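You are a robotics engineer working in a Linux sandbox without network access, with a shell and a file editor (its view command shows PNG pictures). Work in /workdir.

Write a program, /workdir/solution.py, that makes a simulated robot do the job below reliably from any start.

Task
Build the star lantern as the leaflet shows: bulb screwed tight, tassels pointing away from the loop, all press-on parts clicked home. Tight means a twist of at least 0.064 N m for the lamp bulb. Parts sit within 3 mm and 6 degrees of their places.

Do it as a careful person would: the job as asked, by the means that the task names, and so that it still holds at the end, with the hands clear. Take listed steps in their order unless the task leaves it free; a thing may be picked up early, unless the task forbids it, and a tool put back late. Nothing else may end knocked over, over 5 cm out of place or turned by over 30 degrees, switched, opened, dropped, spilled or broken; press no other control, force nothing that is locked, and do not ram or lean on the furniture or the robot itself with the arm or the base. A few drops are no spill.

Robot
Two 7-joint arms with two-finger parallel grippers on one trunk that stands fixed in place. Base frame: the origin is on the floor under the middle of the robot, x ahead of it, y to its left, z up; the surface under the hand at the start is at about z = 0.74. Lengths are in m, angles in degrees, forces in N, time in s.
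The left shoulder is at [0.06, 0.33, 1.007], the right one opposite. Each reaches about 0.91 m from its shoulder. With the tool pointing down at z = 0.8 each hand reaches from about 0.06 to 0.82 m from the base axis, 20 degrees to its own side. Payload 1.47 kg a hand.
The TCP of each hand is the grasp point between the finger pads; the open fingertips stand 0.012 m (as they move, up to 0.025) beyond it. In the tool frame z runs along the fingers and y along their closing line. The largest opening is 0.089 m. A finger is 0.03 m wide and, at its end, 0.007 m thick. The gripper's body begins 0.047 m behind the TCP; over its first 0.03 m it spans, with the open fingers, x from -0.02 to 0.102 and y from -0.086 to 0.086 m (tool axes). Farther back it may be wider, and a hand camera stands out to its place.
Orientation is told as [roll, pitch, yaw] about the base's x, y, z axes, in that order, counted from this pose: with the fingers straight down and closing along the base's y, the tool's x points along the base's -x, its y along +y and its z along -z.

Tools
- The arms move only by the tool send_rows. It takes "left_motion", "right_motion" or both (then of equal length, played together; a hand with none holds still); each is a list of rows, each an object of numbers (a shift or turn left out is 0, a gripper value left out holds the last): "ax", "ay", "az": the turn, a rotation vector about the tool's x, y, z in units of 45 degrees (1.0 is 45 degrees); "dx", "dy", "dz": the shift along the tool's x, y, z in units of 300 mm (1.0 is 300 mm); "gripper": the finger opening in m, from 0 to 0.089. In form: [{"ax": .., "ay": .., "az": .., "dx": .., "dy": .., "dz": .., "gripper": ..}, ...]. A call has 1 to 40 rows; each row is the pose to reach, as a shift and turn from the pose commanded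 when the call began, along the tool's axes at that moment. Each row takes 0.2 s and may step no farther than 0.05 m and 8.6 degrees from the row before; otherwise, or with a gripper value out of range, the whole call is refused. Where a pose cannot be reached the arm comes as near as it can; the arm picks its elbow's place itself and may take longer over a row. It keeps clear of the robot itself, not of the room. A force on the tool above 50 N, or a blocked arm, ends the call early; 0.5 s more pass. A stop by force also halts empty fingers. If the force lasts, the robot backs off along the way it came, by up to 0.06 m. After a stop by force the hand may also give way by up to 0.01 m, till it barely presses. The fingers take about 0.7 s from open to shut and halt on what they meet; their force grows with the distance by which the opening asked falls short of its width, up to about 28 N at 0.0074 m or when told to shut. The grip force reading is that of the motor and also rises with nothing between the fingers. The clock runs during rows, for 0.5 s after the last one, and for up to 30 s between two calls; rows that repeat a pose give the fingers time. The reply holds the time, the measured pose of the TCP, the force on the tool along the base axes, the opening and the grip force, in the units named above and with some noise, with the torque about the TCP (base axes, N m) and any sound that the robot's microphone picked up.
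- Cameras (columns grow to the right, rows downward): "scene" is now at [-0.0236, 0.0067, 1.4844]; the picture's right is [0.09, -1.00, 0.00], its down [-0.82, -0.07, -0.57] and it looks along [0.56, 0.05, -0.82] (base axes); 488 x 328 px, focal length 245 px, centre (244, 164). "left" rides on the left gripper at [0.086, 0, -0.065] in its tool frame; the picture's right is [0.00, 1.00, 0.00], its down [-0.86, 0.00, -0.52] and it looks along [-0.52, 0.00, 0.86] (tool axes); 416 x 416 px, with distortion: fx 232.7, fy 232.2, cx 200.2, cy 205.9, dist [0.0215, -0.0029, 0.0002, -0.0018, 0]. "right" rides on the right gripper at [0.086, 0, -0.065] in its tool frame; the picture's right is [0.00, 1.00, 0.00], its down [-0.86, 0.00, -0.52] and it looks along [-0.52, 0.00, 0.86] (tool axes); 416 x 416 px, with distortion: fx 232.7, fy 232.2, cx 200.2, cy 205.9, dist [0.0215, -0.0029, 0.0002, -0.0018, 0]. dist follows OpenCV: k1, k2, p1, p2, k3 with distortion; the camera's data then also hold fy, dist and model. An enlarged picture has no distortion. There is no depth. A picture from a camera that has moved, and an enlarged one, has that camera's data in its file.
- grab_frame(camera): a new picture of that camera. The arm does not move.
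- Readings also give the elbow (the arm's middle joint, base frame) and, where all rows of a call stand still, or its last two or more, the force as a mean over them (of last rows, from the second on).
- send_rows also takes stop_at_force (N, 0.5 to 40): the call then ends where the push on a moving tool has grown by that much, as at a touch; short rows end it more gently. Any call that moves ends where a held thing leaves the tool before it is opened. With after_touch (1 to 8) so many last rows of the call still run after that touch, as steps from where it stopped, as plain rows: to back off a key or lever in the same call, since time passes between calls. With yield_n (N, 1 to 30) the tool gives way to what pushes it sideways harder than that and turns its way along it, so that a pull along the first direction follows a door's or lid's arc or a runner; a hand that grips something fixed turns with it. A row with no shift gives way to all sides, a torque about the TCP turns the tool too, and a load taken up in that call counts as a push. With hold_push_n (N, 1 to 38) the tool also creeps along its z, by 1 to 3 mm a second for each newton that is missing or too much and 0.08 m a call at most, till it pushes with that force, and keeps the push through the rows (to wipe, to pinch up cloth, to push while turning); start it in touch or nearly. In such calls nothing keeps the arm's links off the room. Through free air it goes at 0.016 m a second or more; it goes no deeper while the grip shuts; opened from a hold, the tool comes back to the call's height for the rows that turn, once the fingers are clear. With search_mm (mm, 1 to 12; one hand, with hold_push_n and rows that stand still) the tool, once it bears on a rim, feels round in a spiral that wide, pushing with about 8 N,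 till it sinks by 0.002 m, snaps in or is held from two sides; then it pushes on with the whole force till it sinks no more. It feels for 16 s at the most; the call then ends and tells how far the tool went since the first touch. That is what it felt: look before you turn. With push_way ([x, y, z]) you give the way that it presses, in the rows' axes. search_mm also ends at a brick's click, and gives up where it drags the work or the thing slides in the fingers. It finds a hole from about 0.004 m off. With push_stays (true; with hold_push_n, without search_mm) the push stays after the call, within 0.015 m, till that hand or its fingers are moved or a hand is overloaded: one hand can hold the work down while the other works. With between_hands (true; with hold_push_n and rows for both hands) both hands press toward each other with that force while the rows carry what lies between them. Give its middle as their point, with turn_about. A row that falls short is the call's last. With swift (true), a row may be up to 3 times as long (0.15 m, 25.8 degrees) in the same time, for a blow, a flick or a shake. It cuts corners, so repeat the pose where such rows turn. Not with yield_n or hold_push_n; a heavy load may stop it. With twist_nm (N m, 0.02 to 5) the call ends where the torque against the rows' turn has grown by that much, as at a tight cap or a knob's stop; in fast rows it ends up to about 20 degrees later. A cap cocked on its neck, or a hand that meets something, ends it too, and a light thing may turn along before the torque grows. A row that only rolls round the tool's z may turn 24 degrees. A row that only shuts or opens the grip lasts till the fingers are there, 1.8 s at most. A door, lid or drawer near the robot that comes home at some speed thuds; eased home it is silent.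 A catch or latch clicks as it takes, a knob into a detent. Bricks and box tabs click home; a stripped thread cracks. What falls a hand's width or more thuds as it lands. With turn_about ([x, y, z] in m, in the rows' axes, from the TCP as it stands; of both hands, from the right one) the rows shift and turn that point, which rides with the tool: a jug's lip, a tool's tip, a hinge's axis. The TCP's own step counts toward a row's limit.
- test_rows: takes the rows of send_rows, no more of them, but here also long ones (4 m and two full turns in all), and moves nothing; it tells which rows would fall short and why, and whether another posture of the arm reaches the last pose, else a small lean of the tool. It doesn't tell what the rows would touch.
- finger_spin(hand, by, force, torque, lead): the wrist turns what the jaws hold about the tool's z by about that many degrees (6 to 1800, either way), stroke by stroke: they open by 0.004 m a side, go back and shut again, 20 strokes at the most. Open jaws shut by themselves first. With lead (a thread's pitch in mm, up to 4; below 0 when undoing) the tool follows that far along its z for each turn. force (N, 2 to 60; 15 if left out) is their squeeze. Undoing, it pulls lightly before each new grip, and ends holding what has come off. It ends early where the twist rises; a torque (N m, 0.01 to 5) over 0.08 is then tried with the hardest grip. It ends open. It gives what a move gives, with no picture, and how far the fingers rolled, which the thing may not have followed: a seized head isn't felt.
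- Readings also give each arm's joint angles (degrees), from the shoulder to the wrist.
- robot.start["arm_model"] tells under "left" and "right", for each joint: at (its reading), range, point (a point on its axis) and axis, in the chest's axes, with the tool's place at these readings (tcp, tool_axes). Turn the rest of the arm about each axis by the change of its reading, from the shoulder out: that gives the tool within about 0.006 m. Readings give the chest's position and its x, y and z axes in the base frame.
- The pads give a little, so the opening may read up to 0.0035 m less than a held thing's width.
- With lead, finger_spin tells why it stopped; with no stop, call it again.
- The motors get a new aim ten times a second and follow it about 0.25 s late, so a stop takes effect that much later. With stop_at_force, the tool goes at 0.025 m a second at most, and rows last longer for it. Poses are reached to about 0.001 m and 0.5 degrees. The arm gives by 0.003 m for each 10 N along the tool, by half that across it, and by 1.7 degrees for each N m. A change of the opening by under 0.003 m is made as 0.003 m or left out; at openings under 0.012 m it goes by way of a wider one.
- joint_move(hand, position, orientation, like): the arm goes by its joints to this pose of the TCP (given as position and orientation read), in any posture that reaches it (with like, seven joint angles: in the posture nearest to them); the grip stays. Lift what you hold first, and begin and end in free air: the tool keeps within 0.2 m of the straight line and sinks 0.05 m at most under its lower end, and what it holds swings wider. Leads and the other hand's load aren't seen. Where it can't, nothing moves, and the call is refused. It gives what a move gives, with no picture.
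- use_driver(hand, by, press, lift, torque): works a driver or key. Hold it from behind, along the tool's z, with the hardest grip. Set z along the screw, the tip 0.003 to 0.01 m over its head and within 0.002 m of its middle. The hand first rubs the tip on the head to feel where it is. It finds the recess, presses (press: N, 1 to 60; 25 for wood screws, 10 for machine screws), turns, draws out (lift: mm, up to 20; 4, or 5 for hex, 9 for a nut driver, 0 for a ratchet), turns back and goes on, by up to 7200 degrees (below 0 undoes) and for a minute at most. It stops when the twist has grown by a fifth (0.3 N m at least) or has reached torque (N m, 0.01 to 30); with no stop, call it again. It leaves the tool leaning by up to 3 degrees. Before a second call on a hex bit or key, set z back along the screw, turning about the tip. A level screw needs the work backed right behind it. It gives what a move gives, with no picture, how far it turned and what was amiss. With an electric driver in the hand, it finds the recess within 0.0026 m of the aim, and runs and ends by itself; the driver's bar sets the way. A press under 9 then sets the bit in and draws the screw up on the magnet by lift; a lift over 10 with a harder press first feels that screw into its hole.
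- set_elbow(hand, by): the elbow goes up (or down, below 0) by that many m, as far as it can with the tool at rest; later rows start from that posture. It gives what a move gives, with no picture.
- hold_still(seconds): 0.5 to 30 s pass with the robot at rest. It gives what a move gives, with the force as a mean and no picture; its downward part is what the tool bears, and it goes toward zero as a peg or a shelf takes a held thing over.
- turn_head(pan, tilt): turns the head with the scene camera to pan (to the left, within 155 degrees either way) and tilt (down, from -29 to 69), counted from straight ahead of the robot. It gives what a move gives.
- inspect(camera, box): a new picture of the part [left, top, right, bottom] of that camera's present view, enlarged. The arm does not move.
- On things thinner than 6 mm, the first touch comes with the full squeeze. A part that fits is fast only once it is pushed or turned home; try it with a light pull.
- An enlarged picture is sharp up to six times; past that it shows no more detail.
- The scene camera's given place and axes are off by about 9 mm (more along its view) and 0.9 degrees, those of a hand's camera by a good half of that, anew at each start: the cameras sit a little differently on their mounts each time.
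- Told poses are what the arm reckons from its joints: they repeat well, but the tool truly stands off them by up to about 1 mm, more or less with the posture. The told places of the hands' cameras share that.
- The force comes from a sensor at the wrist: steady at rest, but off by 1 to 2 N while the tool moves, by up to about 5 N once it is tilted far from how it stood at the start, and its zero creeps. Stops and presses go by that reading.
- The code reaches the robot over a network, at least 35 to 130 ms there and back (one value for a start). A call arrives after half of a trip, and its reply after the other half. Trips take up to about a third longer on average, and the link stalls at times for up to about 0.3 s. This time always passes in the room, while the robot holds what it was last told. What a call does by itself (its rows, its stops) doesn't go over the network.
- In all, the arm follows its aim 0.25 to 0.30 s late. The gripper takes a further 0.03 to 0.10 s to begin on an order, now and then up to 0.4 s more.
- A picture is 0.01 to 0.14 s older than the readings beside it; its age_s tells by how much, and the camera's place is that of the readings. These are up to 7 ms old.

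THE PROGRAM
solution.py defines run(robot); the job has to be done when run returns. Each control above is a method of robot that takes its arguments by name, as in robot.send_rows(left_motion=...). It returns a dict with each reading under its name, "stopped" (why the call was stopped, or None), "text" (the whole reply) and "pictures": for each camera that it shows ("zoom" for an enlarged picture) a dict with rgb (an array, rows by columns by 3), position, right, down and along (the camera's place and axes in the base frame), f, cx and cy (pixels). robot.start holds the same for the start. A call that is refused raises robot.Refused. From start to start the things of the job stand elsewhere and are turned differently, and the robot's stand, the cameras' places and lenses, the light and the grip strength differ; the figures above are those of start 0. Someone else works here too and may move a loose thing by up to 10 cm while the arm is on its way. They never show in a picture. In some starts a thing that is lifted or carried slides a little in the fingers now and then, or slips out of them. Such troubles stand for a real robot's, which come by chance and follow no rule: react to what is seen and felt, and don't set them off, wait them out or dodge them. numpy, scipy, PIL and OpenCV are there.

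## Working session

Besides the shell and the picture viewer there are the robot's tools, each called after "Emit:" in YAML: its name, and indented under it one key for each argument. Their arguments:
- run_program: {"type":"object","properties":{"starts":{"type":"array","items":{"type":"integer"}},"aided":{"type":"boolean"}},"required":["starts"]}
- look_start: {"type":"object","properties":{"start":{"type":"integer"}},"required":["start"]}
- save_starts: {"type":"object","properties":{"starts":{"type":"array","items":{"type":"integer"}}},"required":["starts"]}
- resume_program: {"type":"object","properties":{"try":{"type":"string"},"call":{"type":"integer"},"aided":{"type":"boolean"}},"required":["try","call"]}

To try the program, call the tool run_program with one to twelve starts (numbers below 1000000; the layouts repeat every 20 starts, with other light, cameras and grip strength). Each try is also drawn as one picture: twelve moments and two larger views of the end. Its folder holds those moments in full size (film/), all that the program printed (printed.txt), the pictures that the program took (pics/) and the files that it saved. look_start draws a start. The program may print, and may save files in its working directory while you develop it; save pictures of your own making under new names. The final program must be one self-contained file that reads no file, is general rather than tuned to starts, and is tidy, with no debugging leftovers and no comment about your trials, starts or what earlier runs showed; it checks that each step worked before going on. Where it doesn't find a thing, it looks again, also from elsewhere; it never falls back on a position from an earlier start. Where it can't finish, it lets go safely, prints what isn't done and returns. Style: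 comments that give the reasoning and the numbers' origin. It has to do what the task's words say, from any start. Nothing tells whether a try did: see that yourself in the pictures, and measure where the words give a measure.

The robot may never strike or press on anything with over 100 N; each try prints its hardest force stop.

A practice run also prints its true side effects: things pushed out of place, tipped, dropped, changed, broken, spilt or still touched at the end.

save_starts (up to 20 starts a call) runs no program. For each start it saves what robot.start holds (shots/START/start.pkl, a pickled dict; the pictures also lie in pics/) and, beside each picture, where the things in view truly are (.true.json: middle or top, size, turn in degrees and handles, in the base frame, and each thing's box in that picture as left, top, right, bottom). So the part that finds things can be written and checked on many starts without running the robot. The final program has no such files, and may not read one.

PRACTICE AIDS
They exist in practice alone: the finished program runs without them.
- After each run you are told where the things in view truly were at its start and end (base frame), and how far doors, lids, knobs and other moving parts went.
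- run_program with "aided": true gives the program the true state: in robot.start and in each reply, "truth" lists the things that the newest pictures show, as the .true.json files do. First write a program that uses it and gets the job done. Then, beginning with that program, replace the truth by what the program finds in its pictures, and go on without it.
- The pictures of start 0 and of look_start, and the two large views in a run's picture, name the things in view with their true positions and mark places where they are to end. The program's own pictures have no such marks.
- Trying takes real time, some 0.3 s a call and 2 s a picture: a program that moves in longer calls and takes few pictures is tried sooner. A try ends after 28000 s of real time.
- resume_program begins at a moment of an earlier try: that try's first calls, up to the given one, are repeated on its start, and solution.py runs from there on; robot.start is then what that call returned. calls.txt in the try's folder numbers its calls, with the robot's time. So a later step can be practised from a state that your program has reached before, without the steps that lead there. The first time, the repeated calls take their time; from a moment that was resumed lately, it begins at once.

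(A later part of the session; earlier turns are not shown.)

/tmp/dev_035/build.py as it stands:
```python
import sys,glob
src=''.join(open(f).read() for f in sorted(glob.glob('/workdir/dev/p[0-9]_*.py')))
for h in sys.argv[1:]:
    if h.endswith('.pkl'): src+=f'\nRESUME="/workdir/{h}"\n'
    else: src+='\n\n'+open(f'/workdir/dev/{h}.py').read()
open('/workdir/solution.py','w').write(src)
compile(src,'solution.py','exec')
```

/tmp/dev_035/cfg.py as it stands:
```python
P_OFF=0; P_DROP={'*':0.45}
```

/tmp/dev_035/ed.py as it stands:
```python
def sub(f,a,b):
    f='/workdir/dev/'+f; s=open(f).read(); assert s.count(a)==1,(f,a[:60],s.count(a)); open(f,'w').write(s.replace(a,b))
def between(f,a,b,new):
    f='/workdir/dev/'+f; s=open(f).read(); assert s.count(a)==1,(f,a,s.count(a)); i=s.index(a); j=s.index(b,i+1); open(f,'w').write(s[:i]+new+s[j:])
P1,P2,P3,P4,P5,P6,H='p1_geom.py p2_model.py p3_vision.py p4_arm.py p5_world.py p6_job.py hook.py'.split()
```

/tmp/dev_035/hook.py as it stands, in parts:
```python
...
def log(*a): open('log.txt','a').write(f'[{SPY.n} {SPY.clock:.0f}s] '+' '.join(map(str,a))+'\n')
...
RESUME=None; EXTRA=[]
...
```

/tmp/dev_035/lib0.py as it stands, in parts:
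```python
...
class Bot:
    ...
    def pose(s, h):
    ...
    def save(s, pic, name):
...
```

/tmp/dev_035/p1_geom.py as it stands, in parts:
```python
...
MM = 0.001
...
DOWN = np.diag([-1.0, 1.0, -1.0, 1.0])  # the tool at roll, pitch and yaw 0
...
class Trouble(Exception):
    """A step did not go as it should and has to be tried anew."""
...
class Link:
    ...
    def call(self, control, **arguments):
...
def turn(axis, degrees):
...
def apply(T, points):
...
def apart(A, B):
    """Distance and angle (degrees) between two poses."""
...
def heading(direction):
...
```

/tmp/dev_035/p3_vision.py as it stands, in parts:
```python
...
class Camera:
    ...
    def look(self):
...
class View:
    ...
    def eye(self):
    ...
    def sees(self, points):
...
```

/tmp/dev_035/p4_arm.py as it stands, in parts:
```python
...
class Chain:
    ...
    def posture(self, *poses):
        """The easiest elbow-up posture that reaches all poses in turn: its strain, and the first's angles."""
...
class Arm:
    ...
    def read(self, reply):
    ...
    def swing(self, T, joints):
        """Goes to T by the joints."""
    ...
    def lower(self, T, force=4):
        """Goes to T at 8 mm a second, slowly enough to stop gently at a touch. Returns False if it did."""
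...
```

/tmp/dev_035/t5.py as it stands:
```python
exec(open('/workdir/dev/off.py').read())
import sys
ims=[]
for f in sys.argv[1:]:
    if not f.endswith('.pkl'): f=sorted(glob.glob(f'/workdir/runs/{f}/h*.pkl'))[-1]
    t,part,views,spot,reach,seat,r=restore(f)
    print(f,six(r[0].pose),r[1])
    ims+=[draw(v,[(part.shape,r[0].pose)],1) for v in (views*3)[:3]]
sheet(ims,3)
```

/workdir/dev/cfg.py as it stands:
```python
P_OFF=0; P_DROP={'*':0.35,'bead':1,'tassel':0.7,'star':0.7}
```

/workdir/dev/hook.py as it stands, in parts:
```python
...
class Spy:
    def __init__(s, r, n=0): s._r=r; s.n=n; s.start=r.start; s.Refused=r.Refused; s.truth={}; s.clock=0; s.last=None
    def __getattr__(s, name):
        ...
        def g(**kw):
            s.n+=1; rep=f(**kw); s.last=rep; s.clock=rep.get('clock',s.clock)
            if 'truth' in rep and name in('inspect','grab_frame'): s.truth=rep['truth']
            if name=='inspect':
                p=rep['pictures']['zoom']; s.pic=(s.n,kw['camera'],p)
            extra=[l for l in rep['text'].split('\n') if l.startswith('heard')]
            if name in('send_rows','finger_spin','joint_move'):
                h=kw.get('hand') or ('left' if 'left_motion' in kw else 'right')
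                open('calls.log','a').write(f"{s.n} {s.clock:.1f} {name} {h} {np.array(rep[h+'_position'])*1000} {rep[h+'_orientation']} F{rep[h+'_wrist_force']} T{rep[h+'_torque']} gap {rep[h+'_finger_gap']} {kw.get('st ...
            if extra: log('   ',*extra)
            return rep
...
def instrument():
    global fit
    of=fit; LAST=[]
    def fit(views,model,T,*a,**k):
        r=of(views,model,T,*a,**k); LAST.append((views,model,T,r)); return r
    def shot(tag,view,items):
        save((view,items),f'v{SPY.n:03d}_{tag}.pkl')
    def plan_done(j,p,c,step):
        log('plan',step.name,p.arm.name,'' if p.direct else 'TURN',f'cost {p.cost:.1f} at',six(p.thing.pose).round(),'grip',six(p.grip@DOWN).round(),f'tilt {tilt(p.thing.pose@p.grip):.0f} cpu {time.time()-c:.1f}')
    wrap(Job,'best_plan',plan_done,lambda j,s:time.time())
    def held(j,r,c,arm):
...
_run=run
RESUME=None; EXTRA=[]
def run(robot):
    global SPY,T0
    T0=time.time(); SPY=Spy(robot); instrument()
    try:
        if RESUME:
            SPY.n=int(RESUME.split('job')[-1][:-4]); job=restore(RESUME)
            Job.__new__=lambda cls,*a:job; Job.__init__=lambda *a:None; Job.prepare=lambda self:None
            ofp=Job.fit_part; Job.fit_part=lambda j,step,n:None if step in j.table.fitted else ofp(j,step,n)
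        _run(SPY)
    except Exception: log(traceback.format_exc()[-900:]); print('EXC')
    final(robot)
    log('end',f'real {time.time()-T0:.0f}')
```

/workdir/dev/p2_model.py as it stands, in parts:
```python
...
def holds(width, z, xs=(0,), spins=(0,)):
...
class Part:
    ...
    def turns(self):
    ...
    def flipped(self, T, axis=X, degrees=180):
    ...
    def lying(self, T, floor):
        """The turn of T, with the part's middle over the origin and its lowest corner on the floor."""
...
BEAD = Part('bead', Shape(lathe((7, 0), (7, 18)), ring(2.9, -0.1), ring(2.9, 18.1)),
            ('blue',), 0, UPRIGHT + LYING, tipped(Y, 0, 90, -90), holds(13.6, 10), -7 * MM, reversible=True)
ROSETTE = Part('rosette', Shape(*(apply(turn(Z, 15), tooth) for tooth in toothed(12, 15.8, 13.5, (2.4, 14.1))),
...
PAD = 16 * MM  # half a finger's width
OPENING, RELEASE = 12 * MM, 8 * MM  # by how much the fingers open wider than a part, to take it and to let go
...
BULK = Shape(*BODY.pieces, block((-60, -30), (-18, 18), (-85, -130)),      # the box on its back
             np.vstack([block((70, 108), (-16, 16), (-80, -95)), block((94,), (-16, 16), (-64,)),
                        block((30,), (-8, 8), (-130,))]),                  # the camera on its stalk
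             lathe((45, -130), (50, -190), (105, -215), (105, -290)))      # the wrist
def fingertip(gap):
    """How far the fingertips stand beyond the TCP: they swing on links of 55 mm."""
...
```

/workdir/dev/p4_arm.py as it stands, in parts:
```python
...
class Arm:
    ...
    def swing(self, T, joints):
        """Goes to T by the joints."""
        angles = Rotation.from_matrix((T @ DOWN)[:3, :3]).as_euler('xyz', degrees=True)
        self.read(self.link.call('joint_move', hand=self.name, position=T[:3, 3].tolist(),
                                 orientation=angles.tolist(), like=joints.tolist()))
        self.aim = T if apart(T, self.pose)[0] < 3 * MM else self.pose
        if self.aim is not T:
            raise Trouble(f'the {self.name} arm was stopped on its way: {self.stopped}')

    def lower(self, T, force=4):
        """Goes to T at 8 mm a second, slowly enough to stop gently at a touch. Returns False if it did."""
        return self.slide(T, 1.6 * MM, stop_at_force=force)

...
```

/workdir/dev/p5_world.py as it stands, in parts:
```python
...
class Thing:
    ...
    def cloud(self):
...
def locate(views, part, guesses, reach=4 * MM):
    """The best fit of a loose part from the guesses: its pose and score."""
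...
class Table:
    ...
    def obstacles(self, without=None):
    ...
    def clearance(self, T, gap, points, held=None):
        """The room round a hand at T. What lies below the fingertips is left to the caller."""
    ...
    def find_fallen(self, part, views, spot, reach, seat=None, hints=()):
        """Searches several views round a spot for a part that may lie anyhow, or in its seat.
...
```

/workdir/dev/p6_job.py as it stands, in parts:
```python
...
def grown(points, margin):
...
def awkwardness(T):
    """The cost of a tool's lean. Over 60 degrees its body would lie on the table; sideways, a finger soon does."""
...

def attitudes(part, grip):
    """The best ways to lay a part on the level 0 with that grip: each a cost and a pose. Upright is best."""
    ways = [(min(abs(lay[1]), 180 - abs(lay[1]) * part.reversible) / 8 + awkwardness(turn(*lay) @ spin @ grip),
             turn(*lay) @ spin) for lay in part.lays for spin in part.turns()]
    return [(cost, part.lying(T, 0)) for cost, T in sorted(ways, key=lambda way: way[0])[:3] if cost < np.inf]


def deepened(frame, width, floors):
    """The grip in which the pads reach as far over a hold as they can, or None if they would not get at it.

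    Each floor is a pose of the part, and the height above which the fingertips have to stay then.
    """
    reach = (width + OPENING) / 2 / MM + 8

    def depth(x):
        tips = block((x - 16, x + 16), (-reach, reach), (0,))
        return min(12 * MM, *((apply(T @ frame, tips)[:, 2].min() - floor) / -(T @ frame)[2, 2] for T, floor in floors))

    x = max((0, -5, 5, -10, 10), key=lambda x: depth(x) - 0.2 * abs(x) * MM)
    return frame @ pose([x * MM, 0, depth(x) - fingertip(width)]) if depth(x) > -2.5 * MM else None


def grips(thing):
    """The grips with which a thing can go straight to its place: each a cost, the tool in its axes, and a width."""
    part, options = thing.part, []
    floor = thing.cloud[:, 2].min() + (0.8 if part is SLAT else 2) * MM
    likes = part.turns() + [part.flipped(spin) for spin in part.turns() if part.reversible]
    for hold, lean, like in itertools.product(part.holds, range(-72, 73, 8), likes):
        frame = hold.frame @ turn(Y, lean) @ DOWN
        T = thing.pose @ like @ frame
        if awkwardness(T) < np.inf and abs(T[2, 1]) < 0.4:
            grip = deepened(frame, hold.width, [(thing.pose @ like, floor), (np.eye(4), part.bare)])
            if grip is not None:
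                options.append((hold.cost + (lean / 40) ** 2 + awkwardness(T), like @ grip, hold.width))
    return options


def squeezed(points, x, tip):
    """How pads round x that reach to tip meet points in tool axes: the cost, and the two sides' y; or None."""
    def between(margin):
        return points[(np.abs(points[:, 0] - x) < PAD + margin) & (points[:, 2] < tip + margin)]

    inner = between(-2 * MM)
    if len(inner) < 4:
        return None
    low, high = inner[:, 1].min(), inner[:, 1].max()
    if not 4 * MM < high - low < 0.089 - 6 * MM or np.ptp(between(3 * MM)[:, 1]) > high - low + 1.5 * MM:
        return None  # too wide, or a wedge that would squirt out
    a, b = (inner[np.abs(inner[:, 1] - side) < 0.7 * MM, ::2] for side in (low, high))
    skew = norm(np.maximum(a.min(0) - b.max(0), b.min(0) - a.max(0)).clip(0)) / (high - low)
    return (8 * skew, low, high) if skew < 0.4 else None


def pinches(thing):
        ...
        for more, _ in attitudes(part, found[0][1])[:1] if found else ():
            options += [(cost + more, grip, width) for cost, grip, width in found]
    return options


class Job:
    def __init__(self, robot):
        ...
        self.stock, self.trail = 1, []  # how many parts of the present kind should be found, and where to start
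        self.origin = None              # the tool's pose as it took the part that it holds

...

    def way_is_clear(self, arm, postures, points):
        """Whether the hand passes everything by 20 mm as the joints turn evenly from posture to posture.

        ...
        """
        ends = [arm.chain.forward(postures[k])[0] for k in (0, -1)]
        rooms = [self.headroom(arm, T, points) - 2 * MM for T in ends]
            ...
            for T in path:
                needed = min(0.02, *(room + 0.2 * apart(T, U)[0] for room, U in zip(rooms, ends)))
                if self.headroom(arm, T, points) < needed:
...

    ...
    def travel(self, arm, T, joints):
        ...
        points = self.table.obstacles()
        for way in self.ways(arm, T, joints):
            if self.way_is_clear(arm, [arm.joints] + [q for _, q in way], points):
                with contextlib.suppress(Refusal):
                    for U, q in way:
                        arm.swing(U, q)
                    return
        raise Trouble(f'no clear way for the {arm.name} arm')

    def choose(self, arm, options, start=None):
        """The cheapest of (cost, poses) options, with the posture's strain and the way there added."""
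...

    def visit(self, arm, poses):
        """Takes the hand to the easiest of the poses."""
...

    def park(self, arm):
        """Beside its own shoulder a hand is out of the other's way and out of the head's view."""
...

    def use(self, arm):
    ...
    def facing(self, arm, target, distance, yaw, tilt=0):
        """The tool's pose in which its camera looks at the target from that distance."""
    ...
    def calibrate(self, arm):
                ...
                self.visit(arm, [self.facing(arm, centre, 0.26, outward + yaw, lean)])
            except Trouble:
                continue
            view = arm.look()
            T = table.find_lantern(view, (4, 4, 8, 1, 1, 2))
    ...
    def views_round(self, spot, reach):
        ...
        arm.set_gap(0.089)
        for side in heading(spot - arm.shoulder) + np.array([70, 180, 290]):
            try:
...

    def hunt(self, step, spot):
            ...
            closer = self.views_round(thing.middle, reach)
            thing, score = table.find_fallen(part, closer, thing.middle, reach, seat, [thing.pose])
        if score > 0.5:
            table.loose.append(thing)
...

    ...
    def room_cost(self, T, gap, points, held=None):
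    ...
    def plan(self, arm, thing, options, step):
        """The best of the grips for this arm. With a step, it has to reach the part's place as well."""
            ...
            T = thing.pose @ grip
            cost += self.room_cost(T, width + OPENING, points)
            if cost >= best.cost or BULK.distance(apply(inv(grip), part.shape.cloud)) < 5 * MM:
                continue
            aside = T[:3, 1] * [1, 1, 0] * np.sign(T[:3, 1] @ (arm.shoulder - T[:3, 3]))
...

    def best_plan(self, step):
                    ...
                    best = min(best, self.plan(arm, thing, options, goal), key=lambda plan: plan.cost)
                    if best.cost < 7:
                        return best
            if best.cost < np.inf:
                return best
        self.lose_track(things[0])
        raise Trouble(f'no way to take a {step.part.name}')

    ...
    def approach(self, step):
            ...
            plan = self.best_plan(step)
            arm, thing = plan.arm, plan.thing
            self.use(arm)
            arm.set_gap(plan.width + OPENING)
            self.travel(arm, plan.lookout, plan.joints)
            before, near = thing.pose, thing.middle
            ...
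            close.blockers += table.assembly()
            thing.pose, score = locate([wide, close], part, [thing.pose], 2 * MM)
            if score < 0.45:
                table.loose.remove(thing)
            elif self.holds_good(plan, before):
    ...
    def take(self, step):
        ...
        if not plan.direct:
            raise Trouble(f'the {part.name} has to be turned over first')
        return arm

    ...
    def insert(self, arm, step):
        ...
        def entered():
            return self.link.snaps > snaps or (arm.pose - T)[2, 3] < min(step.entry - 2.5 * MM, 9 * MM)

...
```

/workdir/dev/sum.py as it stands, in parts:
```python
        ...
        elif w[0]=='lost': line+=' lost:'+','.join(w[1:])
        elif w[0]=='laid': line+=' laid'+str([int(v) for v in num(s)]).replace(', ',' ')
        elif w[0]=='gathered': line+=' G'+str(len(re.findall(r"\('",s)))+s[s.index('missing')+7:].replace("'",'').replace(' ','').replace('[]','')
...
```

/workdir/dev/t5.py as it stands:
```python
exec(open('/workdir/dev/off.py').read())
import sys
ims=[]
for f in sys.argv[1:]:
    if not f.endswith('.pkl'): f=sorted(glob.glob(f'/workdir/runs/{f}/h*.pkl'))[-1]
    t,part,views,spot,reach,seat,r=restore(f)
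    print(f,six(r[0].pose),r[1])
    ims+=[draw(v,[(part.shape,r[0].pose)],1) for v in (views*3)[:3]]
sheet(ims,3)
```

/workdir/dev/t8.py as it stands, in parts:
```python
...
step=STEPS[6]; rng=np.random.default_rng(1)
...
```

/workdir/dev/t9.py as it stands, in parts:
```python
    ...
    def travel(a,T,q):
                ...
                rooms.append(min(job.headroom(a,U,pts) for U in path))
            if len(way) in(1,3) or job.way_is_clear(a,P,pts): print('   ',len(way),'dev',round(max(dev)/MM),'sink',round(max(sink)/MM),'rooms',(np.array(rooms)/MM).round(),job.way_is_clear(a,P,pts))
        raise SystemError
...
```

```bash
cd /workdir && cat > /tmp/e.py <<'EOF'
exec(open('/workdir/dev/ed.py').read())
sub(P2,"holds(13.6, 10), -7 * MM","holds(13.6, 10), -12 * MM")
between(P6,"def attitudes(part, grip):","def squeezed(",'''def attitudes(part, grip):
    """The ways to lay a part on the level 0 with that grip, the best first: each a cost and a pose. Upright is best."""
    ways = []
    for axis, angle in part.lays:
        T = part.lying(min((turn(axis, angle) @ spin for spin in part.turns()), key=lambda T: awkwardness(T @ grip)), 0)
        cost = min(abs(angle), 180 - abs(angle) * part.reversible) / 8 + awkwardness(T @ grip)
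        if cost < np.inf and apply(T @ grip, BULK.corners)[:, 2].min() > 12 * MM:
            ways.append((cost, T))
    return sorted(ways, key=lambda way: way[0])


def deepest(frame, width, floors):
    """How far to the side of a hold the pads reach farthest over it, and how far that is.

    Each floor is a pose of the part, and the height above which the fingertips have to stay then.
    """
    xs, depths = np.linspace(-10, 10, 9) * MM, 12 * MM
    for T, floor in floors:
        x, y, z, height = (T @ frame)[2]
        lowest = height + x * xs - abs(x) * PAD - abs(y) * ((width + OPENING) / 2 + 8 * MM)
        depths = np.minimum(depths, (lowest - floor) / -z)
    best = np.argmax(depths - 0.2 * np.abs(xs))
    return xs[best], depths[best]


def grips(thing):
    """The grips with which a thing can go straight to its place: each a cost, the tool in its axes, and a width."""
    part, heights, options = thing.part, thing.cloud[:, 2], []
    floor = heights.min() + min(0.12 * np.ptp(heights), 2 * MM)
    likes = part.turns() + [part.flipped(spin) for spin in part.turns() if part.reversible]
    for hold, lean, like in itertools.product(part.holds, range(-72, 73, 8), likes):
        frame = hold.frame @ turn(Y, lean) @ DOWN
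        T = thing.pose @ like @ frame
        if awkwardness(T) < np.inf and abs(T[2, 1]) < 0.4:
            x, depth = deepest(frame, hold.width, [(thing.pose @ like, floor), (np.eye(4), part.bare)])
            if depth > -1.5 * MM:
                cost = hold.cost + (lean / 40) ** 2 + awkwardness(T) + max(0, 1.5 - depth / MM)
                options.append((cost, like @ frame @ pose([x, 0, depth - fingertip(hold.width)]), hold.width))
    return options


''')
sub(P6,"            options += [(cost + more, grip, width) for cost, grip, width in found]","            options += [(cost + more + 5, grip, width) for cost, grip, width in found]  # 5 for the detour")
sub(P6,"        self.origin = None ","        self.tried = []                 # the tool's poses in grips that have not got the part any farther\n        self.origin = None ")
sub(P6,"            cost += self.room_cost(T, width + OPENING, points)\n            if cost >=","            cost += self.room_cost(T, width + OPENING, points)\n            cost += 2 * sum(np.less(apart(T, U), (0.02, 20)).all() for U in self.tried)\n            if cost >=")
sub(P6,'''                    if best.cost < 7:
                        return best
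            if best.cost < np.inf:
                return best
''','''                    if best.cost < 7:
                        return best
        if best.cost < np.inf:
            return best
''')
sub(P6,"            arm, thing = plan.arm, plan.thing\n            self.use(arm)\n","            arm, thing = plan.arm, plan.thing\n            self.tried.append(thing.pose @ plan.grip)\n            self.use(arm)\n")
sub(P6,'''            thing.pose, score = locate([wide, close], part, [thing.pose], 2 * MM)
            if score < 0.45:
''','''            views = [view for view in (wide, close) if view.sees(thing.cloud).mean() > 0.3]
            thing.pose, score = locate(views, part, [thing.pose], 2 * MM) if views else (thing.pose, 1)
            if score < 0.45:
''')
sub(P6,"            raise Trouble(f'the {part.name} has to be turned over first')\n","            raise Trouble(f'the {part.name} has to be laid down anew first')\n        self.tried = []\n")
sub(P6,"min(step.entry - 2.5 * MM, 9 * MM)","min(step.entry - 2.5 * MM, max(9 * MM, 4 * MM - step.part.bare))")
between(P6,"    def way_is_clear(","        ends = [arm.chain",'''    def way_is_clear(self, arm, postures, points, margin):
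        """Whether the hand passes everything by the margin as the joints turn evenly from posture to posture.

        Only close to the first and the last it may have as little room as it has there.
        """
''')
sub(P6,"needed = min(0.02, *(room + 0.2 * apart(T, U)[0]","needed = min(margin, *(room + 10 * margin * apart(T, U)[0]")
sub(P6,'''        for way in self.ways(arm, T, joints):
            if self.way_is_clear(arm, [arm.joints] + [q for _, q in way], points):
                with contextlib.suppress(Refusal):
                    for U, q in way:
                        arm.swing(U, q)
                    return
''','''        for margin in (20 * MM, 8 * MM, 2 * MM):
            for way in self.ways(arm, T, joints):
                if self.way_is_clear(arm, [arm.joints] + [q for _, q in way], points, margin):
                    with contextlib.suppress(Refusal):
                        for U, q in way:
                            arm.swing(U, q)
                        return
''')
between(P4,"        self.read(self.link.call('joint_move'","    def lower(",'''        for _ in range(2):  # a long swing may end a few millimetres short
            self.read(self.link.call('joint_move', hand=self.name, position=T[:3, 3].tolist(),
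                                     orientation=angles.tolist(), like=joints.tolist()))
            self.aim = self.pose
            if self.stopped:
                break
            if apart(T, self.pose)[0] < 3 * MM:
                self.aim = T
                return
        raise Trouble(f'the {self.name} arm was stopped on its way: {self.stopped}')

''')
between(P6,"    def visit(self, arm, poses):","    def park(",'''    def visit(self, arm, poses, costs=itertools.repeat(0)):
        """Takes the hand to the cheapest and easiest of the poses."""
        points = self.table.obstacles()
        _, chosen, joints = self.choose(arm, [(cost, [T]) for cost, T in zip(costs, poses)
                                              if self.table.clearance(T, arm.gap, points) > 0.02])
        if chosen is None:
            raise Trouble(f'out of the {arm.name} arm\\'s reach')
        self.travel(arm, chosen[0], joints)

''')
between(P6,"        for side in heading(spot - arm.shoulder) +","            except Trouble:\n                continue\n            view = arm.look(grown(spot",'''        ways = list(itertools.product((0.23, 0.28), (0, 25, -25, 50, -50), (0, 15, -15, 30, -30)))
        for side in heading(spot - arm.shoulder) + np.array([70, 180, 290]):
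            poses = [self.facing(arm, spot, distance, side + yaw, lean) for distance, yaw, lean in ways]
            costs = [(yaw / 40) ** 2 + (lean / 25) ** 2
                     + 9 * any(apart(T @ arm.lens, view.place)[0] < 0.08 for view in views)
                     for T, (_, yaw, lean) in zip(poses, ways)]
            try:
                self.visit(arm, poses, costs)
''')
sub(P6,"            thing, score = table.find_fallen(part, closer, thing.middle, reach, seat, [thing.pose])\n",
"            better = table.find_fallen(part, closer, thing.middle, reach, seat, [thing.pose])\n            if better[1] > 0.5 or score < 0.65:\n                thing, score = better\n")
# harness: cap the length of a practice run, keep the views of a failed close look
sub(H,"            s.n+=1; rep=f(**kw)","            if s.n-s.n0>CAP and name!='grab_frame': raise SystemError('cap')\n            s.n+=1; rep=f(**kw)")
sub(H,"s._r=r; s.n=n;","s._r=r; s.n=s.n0=n;")
sub(H,"SPY.n=int(RESUME","SPY.n=SPY.n0=int(RESUME")
sub(H,"RESUME=None;","CAP=800; RESUME=None;")
sub(H,"    global fit\n","    global fit,locate\n    ol=locate\n    def locate(views,part,guesses,reach=4*MM):\n        r=ol(views,part,guesses,reach)\n        if reach==2*MM and r[1]<.55: log(f'close {r[1]:.2f} n={len(views)}'); save([(v,[(part.shape,r[0])]) for v in views],f'c{SPY.n:03d}.pkl')\n        return r\n")
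sub('sum.py',"        elif w[0]=='laid':","        elif w[0]=='close': line+=f' close{w[1]}/{w[2][2:]}'\n        elif w[0]=='laid':")
EOF
python /tmp/e.py && python dev/build.py && python dev/t7.py | grep -v cpu | cut -c1-130; python dev/t8.py; python dev/t6.py 035_start2 035_start4 033_start3 036_start4; sed -i 's/job.way_is_clear(a,P,pts)/job.way_is_clear(a,P,pts,.008)/g; s/len(way) in(1,3) or //' dev/t9.py; python dev/t9.py | cut -c1-100 | awk '/^036/{n=0} {n++; if(n<6) print}'
```

```text
rosette 1 Y 180
3.6 [-24.   0.  13.   0. -64.   0.] 26 [inf inf inf]
3.6 [24.  0. 13. -0. 64. -0.] 26 [0.1 0.9 1.1]
3.8 [-23.   0.  12.  -0. -72.   0.] 18 [inf inf inf]
4.3 [24. -0. 18.  0. 48.  0.] 42 [0.1 0.1 0.1]
4.7 [-24.   0.  17.   0. -56.   0.] 34 [inf inf inf]
4.7 [24.  0. 17. -0. 56. -0.] 34 [0.1 0.1 0.1]
5.4 [-23.   0.  22.   0. -40.  -0.] 50 [0.1 0.1 0.1]
7.2 [21.  0. 26.  0. 32.  0.] 58 [0.1 0.1 0.1]
035_start2 star [463.15 -34.02 758.46  27.79  -8.84 -34.98]
036_start9 [790. -29. 861.  -1. -22.  13.] [   0.7   75.5   67.7   45.2  -76.    66.7 -148. ] held r
 other [ 151.  611. 1000.   -0.    0.  -45.] ['left']
 to [ 626. -559.  842.    0.  -21.  -86.] [-17.  30.   0. 100. -28.  45. -92.] room 30.8048643146145
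    1 dev 102 sink 19 rooms [3.] True
    2 dev 35 sink 7 rooms [ 3. 10.] True
036_start3 [ 398. -435.  859.    6.   48.  139.] [ 83.1  63.9 -26.7  63.4   0.8  11.3  36.5] held No
 other [ 150. -610. 1000.    0.    0. -135.] ['right']
 to [ 150.  610. 1000.    0.    0. -135.] [-72. -36.   0. 144.  -0.  73. -27.] room 122.208355996334
    4 dev 163 sink 0 rooms [ 14.  20. 171. 122.] True
    5 dev 80 sink 0 rooms [ 14.  20.  20. 171. 122.] TrueTraceback (most recent call last):
  File "/workdir/dev/t7.py", line 11, in <module>
    try: show(job,job.best_plan(step))
                  ~~~~~~~~~~~~~^^^^^^
  File "<string>", line 1593, in best_plan
  File "<string>", line 1568, in plan
AttributeError: 'Job' object has no attribute 'tried'
Traceback (most recent call last):
  File "/workdir/dev/t8.py", line 11, in <module>
    show(job,job.best_plan(step))
             ~~~~~~~~~~~~~^^^^^^
  File "<string>", line 1593, in best_plan
  File "<string>", line 1568, in plan
AttributeError: 'Job' object has no attribute 'tried'
Traceback (most recent call last):
  File "/workdir/dev/t6.py", line 11, in <module>
    try: show(job,job.best_plan(step))
                  ~~~~~~~~~~~~~^^^^^^
  File "<string>", line 1593, in best_plan
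  File "<string>", line 1568, in plan
AttributeError: 'Job' object has no attribute 'tried'
```

```bash
cd /workdir && echo "Job.tried=[]" >> dev/off.py && python dev/t7.py | grep -v cpu | cut -c1-130; python dev/t8.py | tail -4; python dev/t6.py 035_start2 035_start4 033_start3 036_start4
```

```text
rosette 1 Y 180   right TURN cost 24.2 width 31.2 tool [ 529. -222.  769.    0.   55.  -92.] tilt 55 room 11.6 lay [(13.3, 90, 35)
rosette 1 Y 160   right TURN cost 21.5 width 32.3 tool [ 682. -371.  771.   -0.  -33.  -64.] tilt 33 room 12.8 lay [(13.8, 90, 40)
rosette 1 Y 90   right direct cost 9.3 width 30.0 tool [ 621. -354.  772.    0.  -26.   18.] tilt 26 room 41.1 lay [(5.6, 25, 39)]
rosette 1 Y 45   right direct cost 5.2 width 30.0 tool [ 354. -263.  779.    0.  -11. -166.] tilt 11 room 73.5 lay [(4.7, 25, 31)]
star Y 180   right TURN cost 24.0 width 45.3 tool [ 470. -238.  770.    0.  -33. -107.] tilt 33 room 23.5 lay [(16.4, 90, 57)]
star Y -90   right direct cost 7.8 width 45.6 tool [ 526. -429.  780.    0.  -34.  145.] tilt 34 room 33.7 lay [(4.7, 25, 31)]
star X 100   right direct cost 14.2 width 45.6 tool [ 398. -392.  783.   22.  -35.   -9.] tilt 40 room 26.9 lay [(5.6, 25, 39)]
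star X 30   right direct cost 2.4 width 45.6 tool [ 449. -335.  779.   -9.    5. -113.] tilt 10 room 68.2 lay [(0.9, 0, 24)]
tassel 1 X 180   right TURN cost 25.6 width 81.9 tool [ 692. -276.  763.    0.  -33.  105.] tilt 33 room 18.0 lay [(16.4, 90, 57)]
tassel 1 X 90   right TURN cost 12.1 width 81.9 tool [ 442. -415.  763.    0.   33. -101.] tilt 33 room 41.4 lay [(4.7, 20, 37)]
tassel 1 X 45   right TURN cost 8.9 width 81.9 tool [ 533. -419.  759.   -0.    0.  -46.] tilt 0 room 59.1 lay [(3.2, 0, 45)]
tassel 1 Y -60   right direct cost 5.7 width 18.0 tool [ 591. -279.  773.    0.   12.  150.] tilt 12 room 46.9 lay []
bead Y 90   right TURN cost 17.5 width 22.8 tool [ 367. -315.  769.    0.  -11. -141.] tilt 11 room 63.4 lay [(11.4, 90, 11)]
bead Y -90   right TURN cost 14.5 width 13.8 tool [ 362. -277.  771.    0.  -33.  -53.] tilt 33 room 26.6 lay [(5.2, 0, 57)]
shade Y 160   right TURN cost 20.8 width 48.1 tool [ 561. -390.  784.    0.   33.  -58.] tilt 33 room 62.3 lay [(13.4, 90, 37)]
shade Y 180   right TURN cost 23.4 width 48.1 tool [ 526. -315.  784.    0.  -44.  -71.] tilt 44 room 17.4 lay [(14.7, 90, 46)]
   right direct cost 5.6 width 13.6 tool [ 532. -209.  771.    0.  -26. -128.] tilt 26 room 16.9 lay [(12.3, 90, 26)]
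   right direct cost 7.5 width 13.6 tool [ 678. -370.  771.    0.  -26.  -28.] tilt 26 room 40.4 lay [(12.3, 90, 26)]
   right direct cost 8.0 width 13.6 tool [ 635. -349.  771.    0.  -26.   18.] tilt 26 room 40.4 lay [(12.3, 90, 26)]
   right direct cost 5.7 width 13.6 tool [ 364. -261.  771.   -0.  -26. -166.] tilt 26 room 40.4 lay [(12.3, 90, 26)]
035_start2 star [463.15 -34.02 758.46  27.79  -8.84 -34.98]
   left TURN cost 9.0 width 28.0 tool [439. -54. 781.   0. -22.  39.] tilt 22 room 3.7 lay [(0.1, 0, 7)]
   cpu 8.8
035_start4 slat 1 [477.17 -37.42 758.34  89.65  -0.02 -13.89]
   right TURN cost 17.1 width 6.0 tool [442. -32. 777.   0.   0. -14.] tilt 0 room 11.9 lay [(10.4, 50, 40)]
   cpu 1.7
033_start3 slat 5 [394.97 374.28 751.99 -30.16  -3.44 -20.5 ]
   left direct cost 1.7 width 16.0 tool [443. 359. 776.  -0.  -4. 160.] tilt 4 room 4.9 lay [(0.0, 0, 0)]
   cpu 0.2
036_start4 tassel 1 [ 377.99 -122.01  755.84   -0.28    0.15  172.42]
   left TURN cost 7.0 width 27.6 tool [ 308. -113.  776.    0.    0.  172.] tilt 0 room 15.8 lay [(0.0, 0, 0)]
   cpu 3.2
```

```bash
cd /workdir && echo "P_OFF=0; P_DROP={'*':0.3,'bead':0.7,'tassel':0.5,'star':0.6}" > dev/cfg.py && python dev/build.py hook inj cfg
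```

```text
(no output)
```

Emit:
run_program:
  starts: [3,29,5,24]
  aided: true

```text
start 3: the program ran to its end; ended at 1848 s after 802 calls; force stops 0; side effects: none; picture: runs/037_start3/film.png
truly, at the start (base frame, m): lantern back middle [0.479, -0.043, 0.766], turned -167.0 degrees; star slat middle [0.429, 0.177, 0.757], turned 0.0 degrees; star slat middle [0.436, 0.218, 0.757], turned 0.0 degrees; star slat middle [0.437, 0.265, 0.757], turned 0.0 degrees; star slat middle [0.391, 0.301, 0.757], turned 0.0 degrees; star slat middle [0.396, 0.375, 0.755], turned -15.0 degrees; spacer bead middle [0.286, -0.282, 0.749], turned 66.0 degrees; rosette middle [0.29, -0.446, 0.748], turned -170.0 degrees; rosette middle [0.454, -0.314, 0.748], turned -126.0 degrees; rosette middle [0.563, -0.518, 0.748], turned 90.0 degrees; rosette middle [0.506, -0.481, 0.748], turned 169.0 degrees; rosette middle [0.257, -0.127, 0.75], turned -99.0 degrees; lamp bulb middle [0.278, -0.346, 0.752], turned 154.0 degrees; lamp shade middle [0.408, -0.449, 0.764], turned -140.0 degrees; centre star middle [0.352, -0.539, 0.747], turned -62.0 degrees; tassel middle [0.646, -0.37, 0.749], turned 28.0 degrees
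truly, at the end (base frame, m): lantern back middle [0.477, -0.045, 0.766], turned -171.0 degrees; star slat middle [0.513, -0.04, 0.753], turned -99.0 degrees; star slat middle [0.447, -0.008, 0.759], turned 46.0 degrees; star slat middle [0.481, -0.073, 0.765], turned -171.0 degrees; star slat middle [0.492, 0.0, 0.771], turned -27.0 degrees; star slat middle [0.44, -0.052, 0.777], turned 117.0 degrees; spacer bead middle [0.495, -0.158, 0.765], turned 14.0 degrees; rosette middle [0.386, 0.054, 0.789], turned -51.0 degrees; rosette middle [0.531, 0.077, 0.77], turned -110.0 degrees; rosette middle [0.598, -0.053, 0.783], turned 159.0 degrees; rosette middle [0.364, -0.092, 0.777], turned -172.0 degrees; rosette middle [0.495, -0.158, 0.789], turned -81.0 degrees; lamp shade middle [0.475, -0.034, 0.782], turned 129.0 degrees; centre star middle [0.503, -0.482, 0.762], turned -176.0 degrees; tassel middle [0.646, -0.37, 0.749], turned 28.0 degrees; tassel middle [0.581, -0.291, 0.749], turned -176.0 degrees
bulb: the bulb slipped out of the fingers
slat 4: the slat slipped out of the fingers
slat 5: the fingers missed the slat
slat 5: the slat has to be laid down anew first
slat 5: the slat has to be laid down anew first
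slat 5: the slat has to be laid down anew first
slat 5: the slat has to be laid down anew first
slat 5: the slat has to be laid down anew first
slat 5: the slat has to be laid down anew first
slat 5: the slat has to be laid down anew first
rosette 1: the rosette slipped out of the fingers
rosette 2: the rosette slipped out of the fingers
rosette 4: the rosette slipped out of the fingers
rosette 5: the rosette has to be laid down anew first
star: the star slipped out of the fingers
star: the star has to be laid down anew first
EXC

start 29: the program ran to its end; ended at 1070 s after 480 calls; force stops 0; side effects: none; picture: runs/037_start29/film.png
truly, at the start (base frame, m): lantern back middle [0.629, -0.05, 0.766], turned -90.0 degrees; star slat middle [0.626, 0.154, 0.757], turned -3.0 degrees; star slat middle [0.574, 0.203, 0.757], turned 0.0 degrees; star slat middle [0.587, 0.265, 0.757], turned 0.0 degrees; star slat middle [0.591, 0.302, 0.757], turned 0.0 degrees; star slat middle [0.591, 0.397, 0.748], turned -5.0 degrees; spacer bead middle [0.572, -0.266, 0.749], turned -84.0 degrees; rosette middle [0.729, -0.548, 0.748], turned -11.0 degrees; rosette middle [0.628, -0.576, 0.748], turned -85.0 degrees; rosette middle [0.514, -0.263, 0.748], turned 48.0 degrees; rosette middle [0.594, -0.366, 0.748], turned 138.0 degrees; rosette middle [0.789, -0.257, 0.748], turned 57.0 degrees; lamp bulb middle [0.442, -0.102, 0.754], turned 49.0 degrees; lamp shade middle [0.451, -0.358, 0.764], turned 31.0 degrees; centre star middle [0.788, -0.342, 0.747], turned -172.0 degrees; tassel middle [0.418, -0.212, 0.751], turned 132.0 degrees
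truly, at the end (base frame, m): lantern back middle [0.628, -0.05, 0.766], turned -90.0 degrees; star slat middle [0.63, -0.013, 0.753], turned 161.0 degrees; star slat middle [0.586, -0.073, 0.759], turned -54.0 degrees; star slat middle [0.656, -0.05, 0.765], turned 90.0 degrees; star slat middle [0.586, -0.027, 0.771], turned -126.0 degrees; star slat middle [0.587, 0.401, 0.748], turned 176.0 degrees; spacer bead middle [0.742, -0.05, 0.765], turned -161.0 degrees; rosette middle [0.729, -0.548, 0.748], turned -11.0 degrees; rosette middle [0.628, -0.576, 0.748], turned -85.0 degrees; rosette middle [0.514, -0.263, 0.748], turned 48.0 degrees; rosette middle [0.594, -0.366, 0.748], turned 138.0 degrees; rosette middle [0.789, -0.257, 0.748], turned 57.0 degrees; lamp bulb middle [0.617, -0.05, 0.774], turned 98.0 degrees; lamp shade middle [0.617, -0.05, 0.782], turned -90.0 degrees; centre star middle [0.788, -0.342, 0.747], turned -172.0 degrees; tassel middle [0.418, -0.212, 0.751], turned 132.0 degrees
slat 5: the slat has to be laid down anew first
slat 5: the slat has to be laid down anew first
slat 5: the slat has to be laid down anew first
slat 5: the slat has to be laid down anew first
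slat 5: the slat has to be laid down anew first
slat 5: the slat has to be laid down anew first
slat 5: the slat has to be laid down anew first
slat 5: the slat has to be laid down anew first
slat 5: the slat has to be laid down anew first
slat 5: the slat has to be laid down anew first
Not done: slat 5, rosette 1, rosette 2, rosette 3, rosette 4, rosette 5, star, tassel 1, tassel 2

start 5: the program ran to its end; ended at 1381 s after 632 calls; force stops 0; side effects: none; picture: runs/037_start5/film.png
truly, at the start (base frame, m): lantern back middle [0.49, 0.001, 0.766], turned -89.0 degrees; star slat middle [0.432, 0.198, 0.752], turned -3.0 degrees; star slat middle [0.44, 0.254, 0.757], turned 1.0 degrees; star slat middle [0.424, 0.299, 0.757], turned 0.0 degrees; star slat middle [0.433, 0.351, 0.757], turned -6.0 degrees; star slat middle [0.471, 0.454, 0.743], turned 3.0 degrees; spacer bead middle [0.588, -0.19, 0.749], turned -110.0 degrees; rosette middle [0.381, -0.219, 0.748], turned -144.0 degrees; rosette middle [0.583, -0.261, 0.748], turned -167.0 degrees; rosette middle [0.454, -0.203, 0.748], turned 57.0 degrees; rosette middle [0.296, 0.085, 0.75], turned -166.0 degrees; rosette middle [0.454, -0.433, 0.748], turned 4.0 degrees; lamp bulb middle [0.245, -0.122, 0.752], turned 93.0 degrees; lamp shade middle [0.384, -0.316, 0.764], turned 47.0 degrees; centre star middle [0.564, -0.415, 0.747], turned -124.0 degrees; tassel middle [0.28, -0.32, 0.749], turned 83.0 degrees
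truly, at the end (base frame, m): lantern back middle [0.489, 0.001, 0.766], turned -96.0 degrees; star slat middle [0.494, 0.037, 0.753], turned -24.0 degrees; star slat middle [0.437, 0.346, 0.762], turned -6.0 degrees; star slat middle [0.445, -0.017, 0.759], turned -60.0 degrees; star slat middle [0.517, -0.002, 0.765], turned -96.0 degrees; star slat middle [0.45, 0.028, 0.771], turned -132.0 degrees; spacer bead middle [0.603, -0.011, 0.765], turned 30.0 degrees; rosette middle [0.381, -0.219, 0.748], turned -144.0 degrees; rosette middle [0.583, -0.261, 0.748], turned -167.0 degrees; rosette middle [0.454, -0.203, 0.748], turned 57.0 degrees; rosette middle [0.296, 0.085, 0.75], turned -166.0 degrees; rosette middle [0.454, -0.433, 0.748], turned 4.0 degrees; lamp bulb middle [0.479, 0.002, 0.774], turned -101.0 degrees; lamp shade middle [0.479, 0.002, 0.782], turned -98.0 degrees; centre star middle [0.564, -0.415, 0.747], turned -124.0 degrees; tassel middle [0.28, -0.32, 0.749], turned 83.0 degrees
slat 1: the slat slipped out of the fingers
slat 1: the slat has to be laid down anew first
slat 2: the slat slipped out of the fingers
slat 2: the slat has to be laid down anew first
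bead: the bead slipped out of the fingers
bead: the bead has to be laid down anew first
bead: the bead is not seen in its place
slat 5: the slat has to be laid down anew first
slat 5: the slat has to be laid down anew first
slat 5: the slat has to be laid down anew first
slat 5: the slat has to be laid down anew first
slat 5: the slat has to be laid down anew first
slat 5: the slat has to be laid down anew first
slat 5: the slat has to be laid down anew first
slat 5: the slat has to be laid down anew first
slat 5: the slat has to be laid down anew first
slat 5: the slat has to be laid down anew first
Not done: slat 5, rosette 1, rosette 2, rosette 3, rosette 4, rosette 5, star, tassel 1, tassel 2

start 24: the program ran to its end; ended at 1408 s after 653 calls; force stops 0; side effects: none; picture: runs/037_start24/film.png
truly, at the start (base frame, m): lantern back middle [0.482, -0.099, 0.766], turned -90.0 degrees; star slat middle [0.395, 0.105, 0.757], turned 6.0 degrees; star slat middle [0.498, 0.162, 0.757], turned 3.0 degrees; star slat middle [0.437, 0.215, 0.757], turned 0.0 degrees; star slat middle [0.429, 0.259, 0.757], turned 0.0 degrees; star slat middle [0.397, 0.319, 0.757], turned 1.0 degrees; rosette middle [0.507, -0.46, 0.748], turned -142.0 degrees; rosette middle [0.529, -0.534, 0.748], turned 98.0 degrees; rosette middle [0.385, -0.495, 0.748], turned 17.0 degrees; rosette middle [0.624, -0.389, 0.748], turned 49.0 degrees; rosette middle [0.484, -0.365, 0.748], turned 55.0 degrees; lamp bulb middle [0.273, -0.396, 0.752], turned 178.0 degrees; lamp shade middle [0.635, -0.516, 0.764], turned -83.0 degrees; centre star middle [0.277, -0.619, 0.747], turned 109.0 degrees; tassel middle [0.434, -0.582, 0.749], turned 164.0 degrees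; tassel middle [0.367, -0.386, 0.749], turned 152.0 degrees
truly, at the end (base frame, m): lantern back middle [0.481, -0.099, 0.766], turned -91.0 degrees; star slat middle [0.482, -0.062, 0.753], turned -19.0 degrees; star slat middle [0.438, -0.121, 0.759], turned -55.0 degrees; star slat middle [0.508, -0.1, 0.765], turned 89.0 degrees; star slat middle [0.439, -0.076, 0.771], turned -126.0 degrees; star slat middle [0.482, -0.136, 0.777], turned -163.0 degrees; rosette middle [0.368, -0.171, 0.789], turned -91.0 degrees; rosette middle [0.51, 0.02, 0.783], turned 119.0 degrees; rosette middle [0.507, -0.218, 0.777], turned 30.0 degrees; rosette middle [0.37, -0.024, 0.77], turned 59.0 degrees; rosette middle [0.595, -0.1, 0.789], turned 119.0 degrees; lamp shade middle [0.47, -0.099, 0.782], turned 119.0 degrees; centre star middle [0.468, -0.1, 0.812], turned 125.0 degrees; tassel middle [0.307, -0.127, 0.753], turned -91.0 degrees; tassel middle [0.307, -0.067, 0.753], turned -90.0 degrees
slat 2: the slat slipped out of the fingers
bead: the bead slipped out of the fingers
rosette 3: the rosette slipped out of the fingers
rosette 5: the rosette has to be laid down anew first
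tassel 1: the tassel slipped out of the fingers
tassel 1: the tassel has to be laid down anew first
tassel 2: the tassel slipped out of the fingers
tassel 2: the tassel has to be laid down anew first
tassel 2: the tassel has to be laid down anew first
tassel 2: the tassel has to be laid down anew first
The lantern is built.
```

```bash
cd /workdir && python dev/sum.py 037_start29 037_start5 | grep -E '##|!!|lost|LANT|hunt' | awk '/##/{n=0} /slat 5/{n++; if(n>4) next} {print}' | sed 's/has to be laid down anew first take/ANEW/; s/slipped out of the fingers read/SLIP/' | cut -c1-330; python dev/sum.py 037_start3 037_start24 | grep -E '##|!!|lost|LANT|hunt' | sed 's/has to be laid down anew first take/ANEW/; s/slipped out of the fingers read/SLIP/' | grep -v '^[0-9]* [a-z 0-9]*: [LR](ln[-0-9,t]*) INJECT' | cut -c1-300
```

```text
## 037_start29
 !!out of the left arm's reach visit G16
215 slat 5: LTURN(ln0,t0) v1.9 !!the slat ANEW
230 slat 5: laid[584 390 749 50 0 176 40] hunt(584 396 747 96 -0 176 0.69) hunt(584 396 748 90 0 176 0.80) LTURN(ln0,t0) v0.5 !!the slat ANEW
262 slat 5: v3.8 laid[587 268 760 -50 0 180 40] hunt(590 263 761 -90 0 180 0.87) LTURN(ln0,t0) !!the slat ANEW
285 slat 5: v0.9 laid[584 390 750 50 0 176 40] hunt(584 403 747 90 -0 -3 0.80) LTURN(ln-0,t0) !!the slat ANEW
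## 037_start5
39 bulb: L(ln64,t29) !!joint_move was refused: it found no way there; nothing moved call h.93 v6.9 ok.83/.89z5.8 LANT0.96/7 ok.92/.92z-0.3
117 slat 1: L(ln0,t5) INJECT drop [541.  16. 861.] !!the slat SLIP
132 slat 1: hunt(492 30 757 -90 0 157 0.83) LTURN(ln0,t0) LTURN(ln3,t11) !!the slat ANEW
151 slat 1: v16.9 laid[432 195 759 -50 0 -3 28] hunt(431 183 739 0 0 -1 0.92) L(ln0,t0) v2.6 h.91 v1.2 ok.67/.76
184 slat 2: L(ln0,t0) INJECT drop [474. -51. 860.] !!the slat SLIP
199 slat 2: hunt(453 -5 769 76 5 -57 0.78) hunt(453 -5 769 76 5 -57 0.80) RTURN(ln-4,t11) !!the slat ANEW
224 slat 2: v17.7 laid[431 195 760 50 0 178 30] hunt(431 195 748 -90 0 -1 0.86) L(ln0,t0) h.90 v2.2 ok.72/.70
297 bead: R(ln-8,t8) INJECT drop [602. -13. 864.] !!the bead SLIP
312 bead: hunt(667 -71 746 89 2 -137 0.89) LTURN(ln33,t22) !!the bead ANEW
336 bead: v4.4 laid[382 -328 748 -90 -45 2 18] hunt(383 -312 745 91 1 2 0.83) R(ln-64,t25) h.95 v13.1 !!the bead is not seen in its place check
372 bead: hunt(603 -11 756 -0 0 -6 IN 0.83)
379 slat 5: RTURN(ln0,t11) v3.0 !!the slat ANEW
390 slat 5: !!joint_move was refused: it found no way there; nothing moved call v3.8 laid[440 252 759 50 0 -179 41] hunt(441 261 762 90 0 1 0.80) hunt(440 261 762 90 0 1 0.81) LTURN(ln0,t11) !!the slat ANEW
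428 slat 5: v6.8 laid[434 349 761 50 0 174 41] hunt(432 354 761 -91 -0 -6 0.85) LTURN(ln0,t11) !!the slat ANEW
451 slat 5: v5.4 laid[434 354 759 -50 0 174 40] hunt(437 349 762 -90 -0 174 0.80) hunt(437 348 762 -90 0 174 0.76) LTURN(ln-0,t11) !!the slat ANEW
## 037_start3
58 bulb: hunt(432 -271 752 -69 87 3 0.86) R(ln64,t25) h.89 v7.5 ok.72/.78z5.8 LANT0.90/3 ok.92/.91z-1.5
210 slat 4: hunt(457 191 753 1 -0 -10 0.68) hunt(457 192 753 1 -0 -10 0.78) L(ln0,t1) h.86 ok.65/.64
269 slat 5: LTURN(ln-8,t11) !!the fingers missed the slat take
280 slat 5: hunt(395 371 756 90 4 167 0.67) hunt(396 377 756 91 -3 -13 0.74) LTURN(ln0,t11) !!the slat ANEW
304 slat 5: v5.7 laid[428 175 760 50 0 -180 41] hunt(428 184 762 89 -0 -177 0.80) hunt(428 184 762 89 0 -177 0.78) LTURN(ln-0,t11) !!the slat ANEW
333 slat 5: v4.9 laid[429 176 760 50 0 -180 41] hunt(431 186 762 -89 -0 -179 0.77) hunt(431 180 762 -90 -0 1 0.80) RTURN(ln-0,t0) !!the slat ANEW
364 slat 5: v5.0 laid[428 180 763 -130 0 -180 40] hunt(428 180 762 89 -0 -180 0.78) hunt(427 186 763 91 -0 0 0.71) RTURN(ln0,t0) !!the slat ANEW
398 slat 5: v4.6 laid[428 180 763 -130 0 -180 41] hunt(428 186 762 91 -0 0 0.76) hunt(428 186 762 90 -0 1 0.80) RTURN(ln-0,t11) !!the slat ANEW
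432 slat 5: v4.5 laid[429 175 759 50 0 -180 41] hunt(431 180 762 89 0 -180 0.74) hunt(431 180 762 90 0 -180 0.83) LTURN(ln-0,t11) !!the slat ANEW
467 slat 5: v5.4 laid[429 175 760 50 0 -180 41] hunt(429 186 762 -91 -0 -179 0.78) hunt(429 180 762 -91 -0 1 0.71) RTURN(ln-0,t11) !!the slat ANEW
498 slat 5: v5.4 laid[437 264 760 -50 0 0 40] hunt(436 283 753 -2 -0 -0 0.78) hunt(436 283 753 0 0 180 0.80) L(ln0,t0) h.84 v3.7 ok.67/.81
552 rosette 1: hunt(524 -142 764 -86 -0 122 0.72) hunt(511 -150 764 -29 -90 -117 0.61) R(ln72,t18) h.74 v4.0 *snap b16 ok.87/.88z2.8
601 rosette 2: hunt(512 -237 741 -0 -1 -20 0.78) hunt(512 -237 741 1 0 -110 0.71) R(ln16,t16) h.73 *snap b16 ok.88/.89z1.9
672 rosette 4: hunt(584 -234 759 120 2 -1 0.72) hunt(583 -234 760 121 0 2 0.55) R(ln0,t1) h.71 v3.4 *snap b16 ok.85/.87z1.0
706 rosette 5: RTURN(ln-66,t55) !!the rosette ANEW
716 rosette 5: v2.5 laid[565 -512 755 112 90 -8 24] hunt(564 -512 755 -27 89 -145 0.73) hunt(564 -513 755 -90 0 152 0.55) R(ln64,t26) h.81 *snap v3.5 ok.84/.86z3.7
769 star: hunt(499 -516 753 -179 0 -148 0.79) hunt(500 -516 753 -180 -1 -4 0.79) RTURN(ln33,t33) !!the star ANEW
## 037_start24
141 slat 2: hunt(388 -151 755 -2 -3 125 0.87) R(ln0,t3) h.91 v1.8 ok.77/.82
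216 bead: hunt(594 -101 756 -0 0 -1 IN 0.90)
300 rosette 3: hunt(514 -276 755 -177 0 -1 0.82) R(ln-8,t8) h.77 v3.7 *snap b16 ok.90/.89z-0.0
348 rosette 5: RTURN(ln-52,t55) !!the rosette ANEW
360 rosette 5: v7.4 laid[630 -503 759 -49 90 -133 38] hunt(629 -503 754 171 -86 -74 0.78) hunt(629 -503 753 7 -89 90 0.66) R(ln64,t25) h.81 v4.1 *snap b16 ok.88/.89z2.5
444 tassel 1: hunt(373 -116 760 60 6 -179 0.68) hunt(372 -114 758 30 -2 -179 0.77) LTURN(ln0,t0) !!the tassel ANEW
469 tassel 1: v16.7 laid[332 -391 760 0 0 16 30] hunt(332 -392 745 5 -2 15 0.80) R(ln-8,t8) h.86 v2.4 b16 ok.88/.88z1.3 v3.0 *snap b42
531 tassel 2: hunt(263 -205 754 180 2 33 0.88) RTURN(ln33,t33) !!the tassel ANEW
548 tassel 2: v2.7 laid[416 -545 752 180 0 -62 33] hunt(412 -547 752 -179 2 -60 0.83) RTURN(ln34,t33) !!the tassel ANEW
570 tassel 2: v2.4 laid[493 -523 753 -90 0 -22 56] hunt(491 -523 748 -90 -3 -22 0.68) hunt(491 -523 749 -90 -3 -22 0.54) RTURN(ln57,t33) !!the tassel ANEW
600 tassel 2: v12.0 laid[397 -568 758 -20 0 -17 37] hunt(396 -569 757 177 9 -19 0.73) hunt(394 -569 744 2 1 -20 0.50) R(ln-8,t9) h.86 v2.5 b16 ok.88/.88z1.3 v3.0 *snap b42
```

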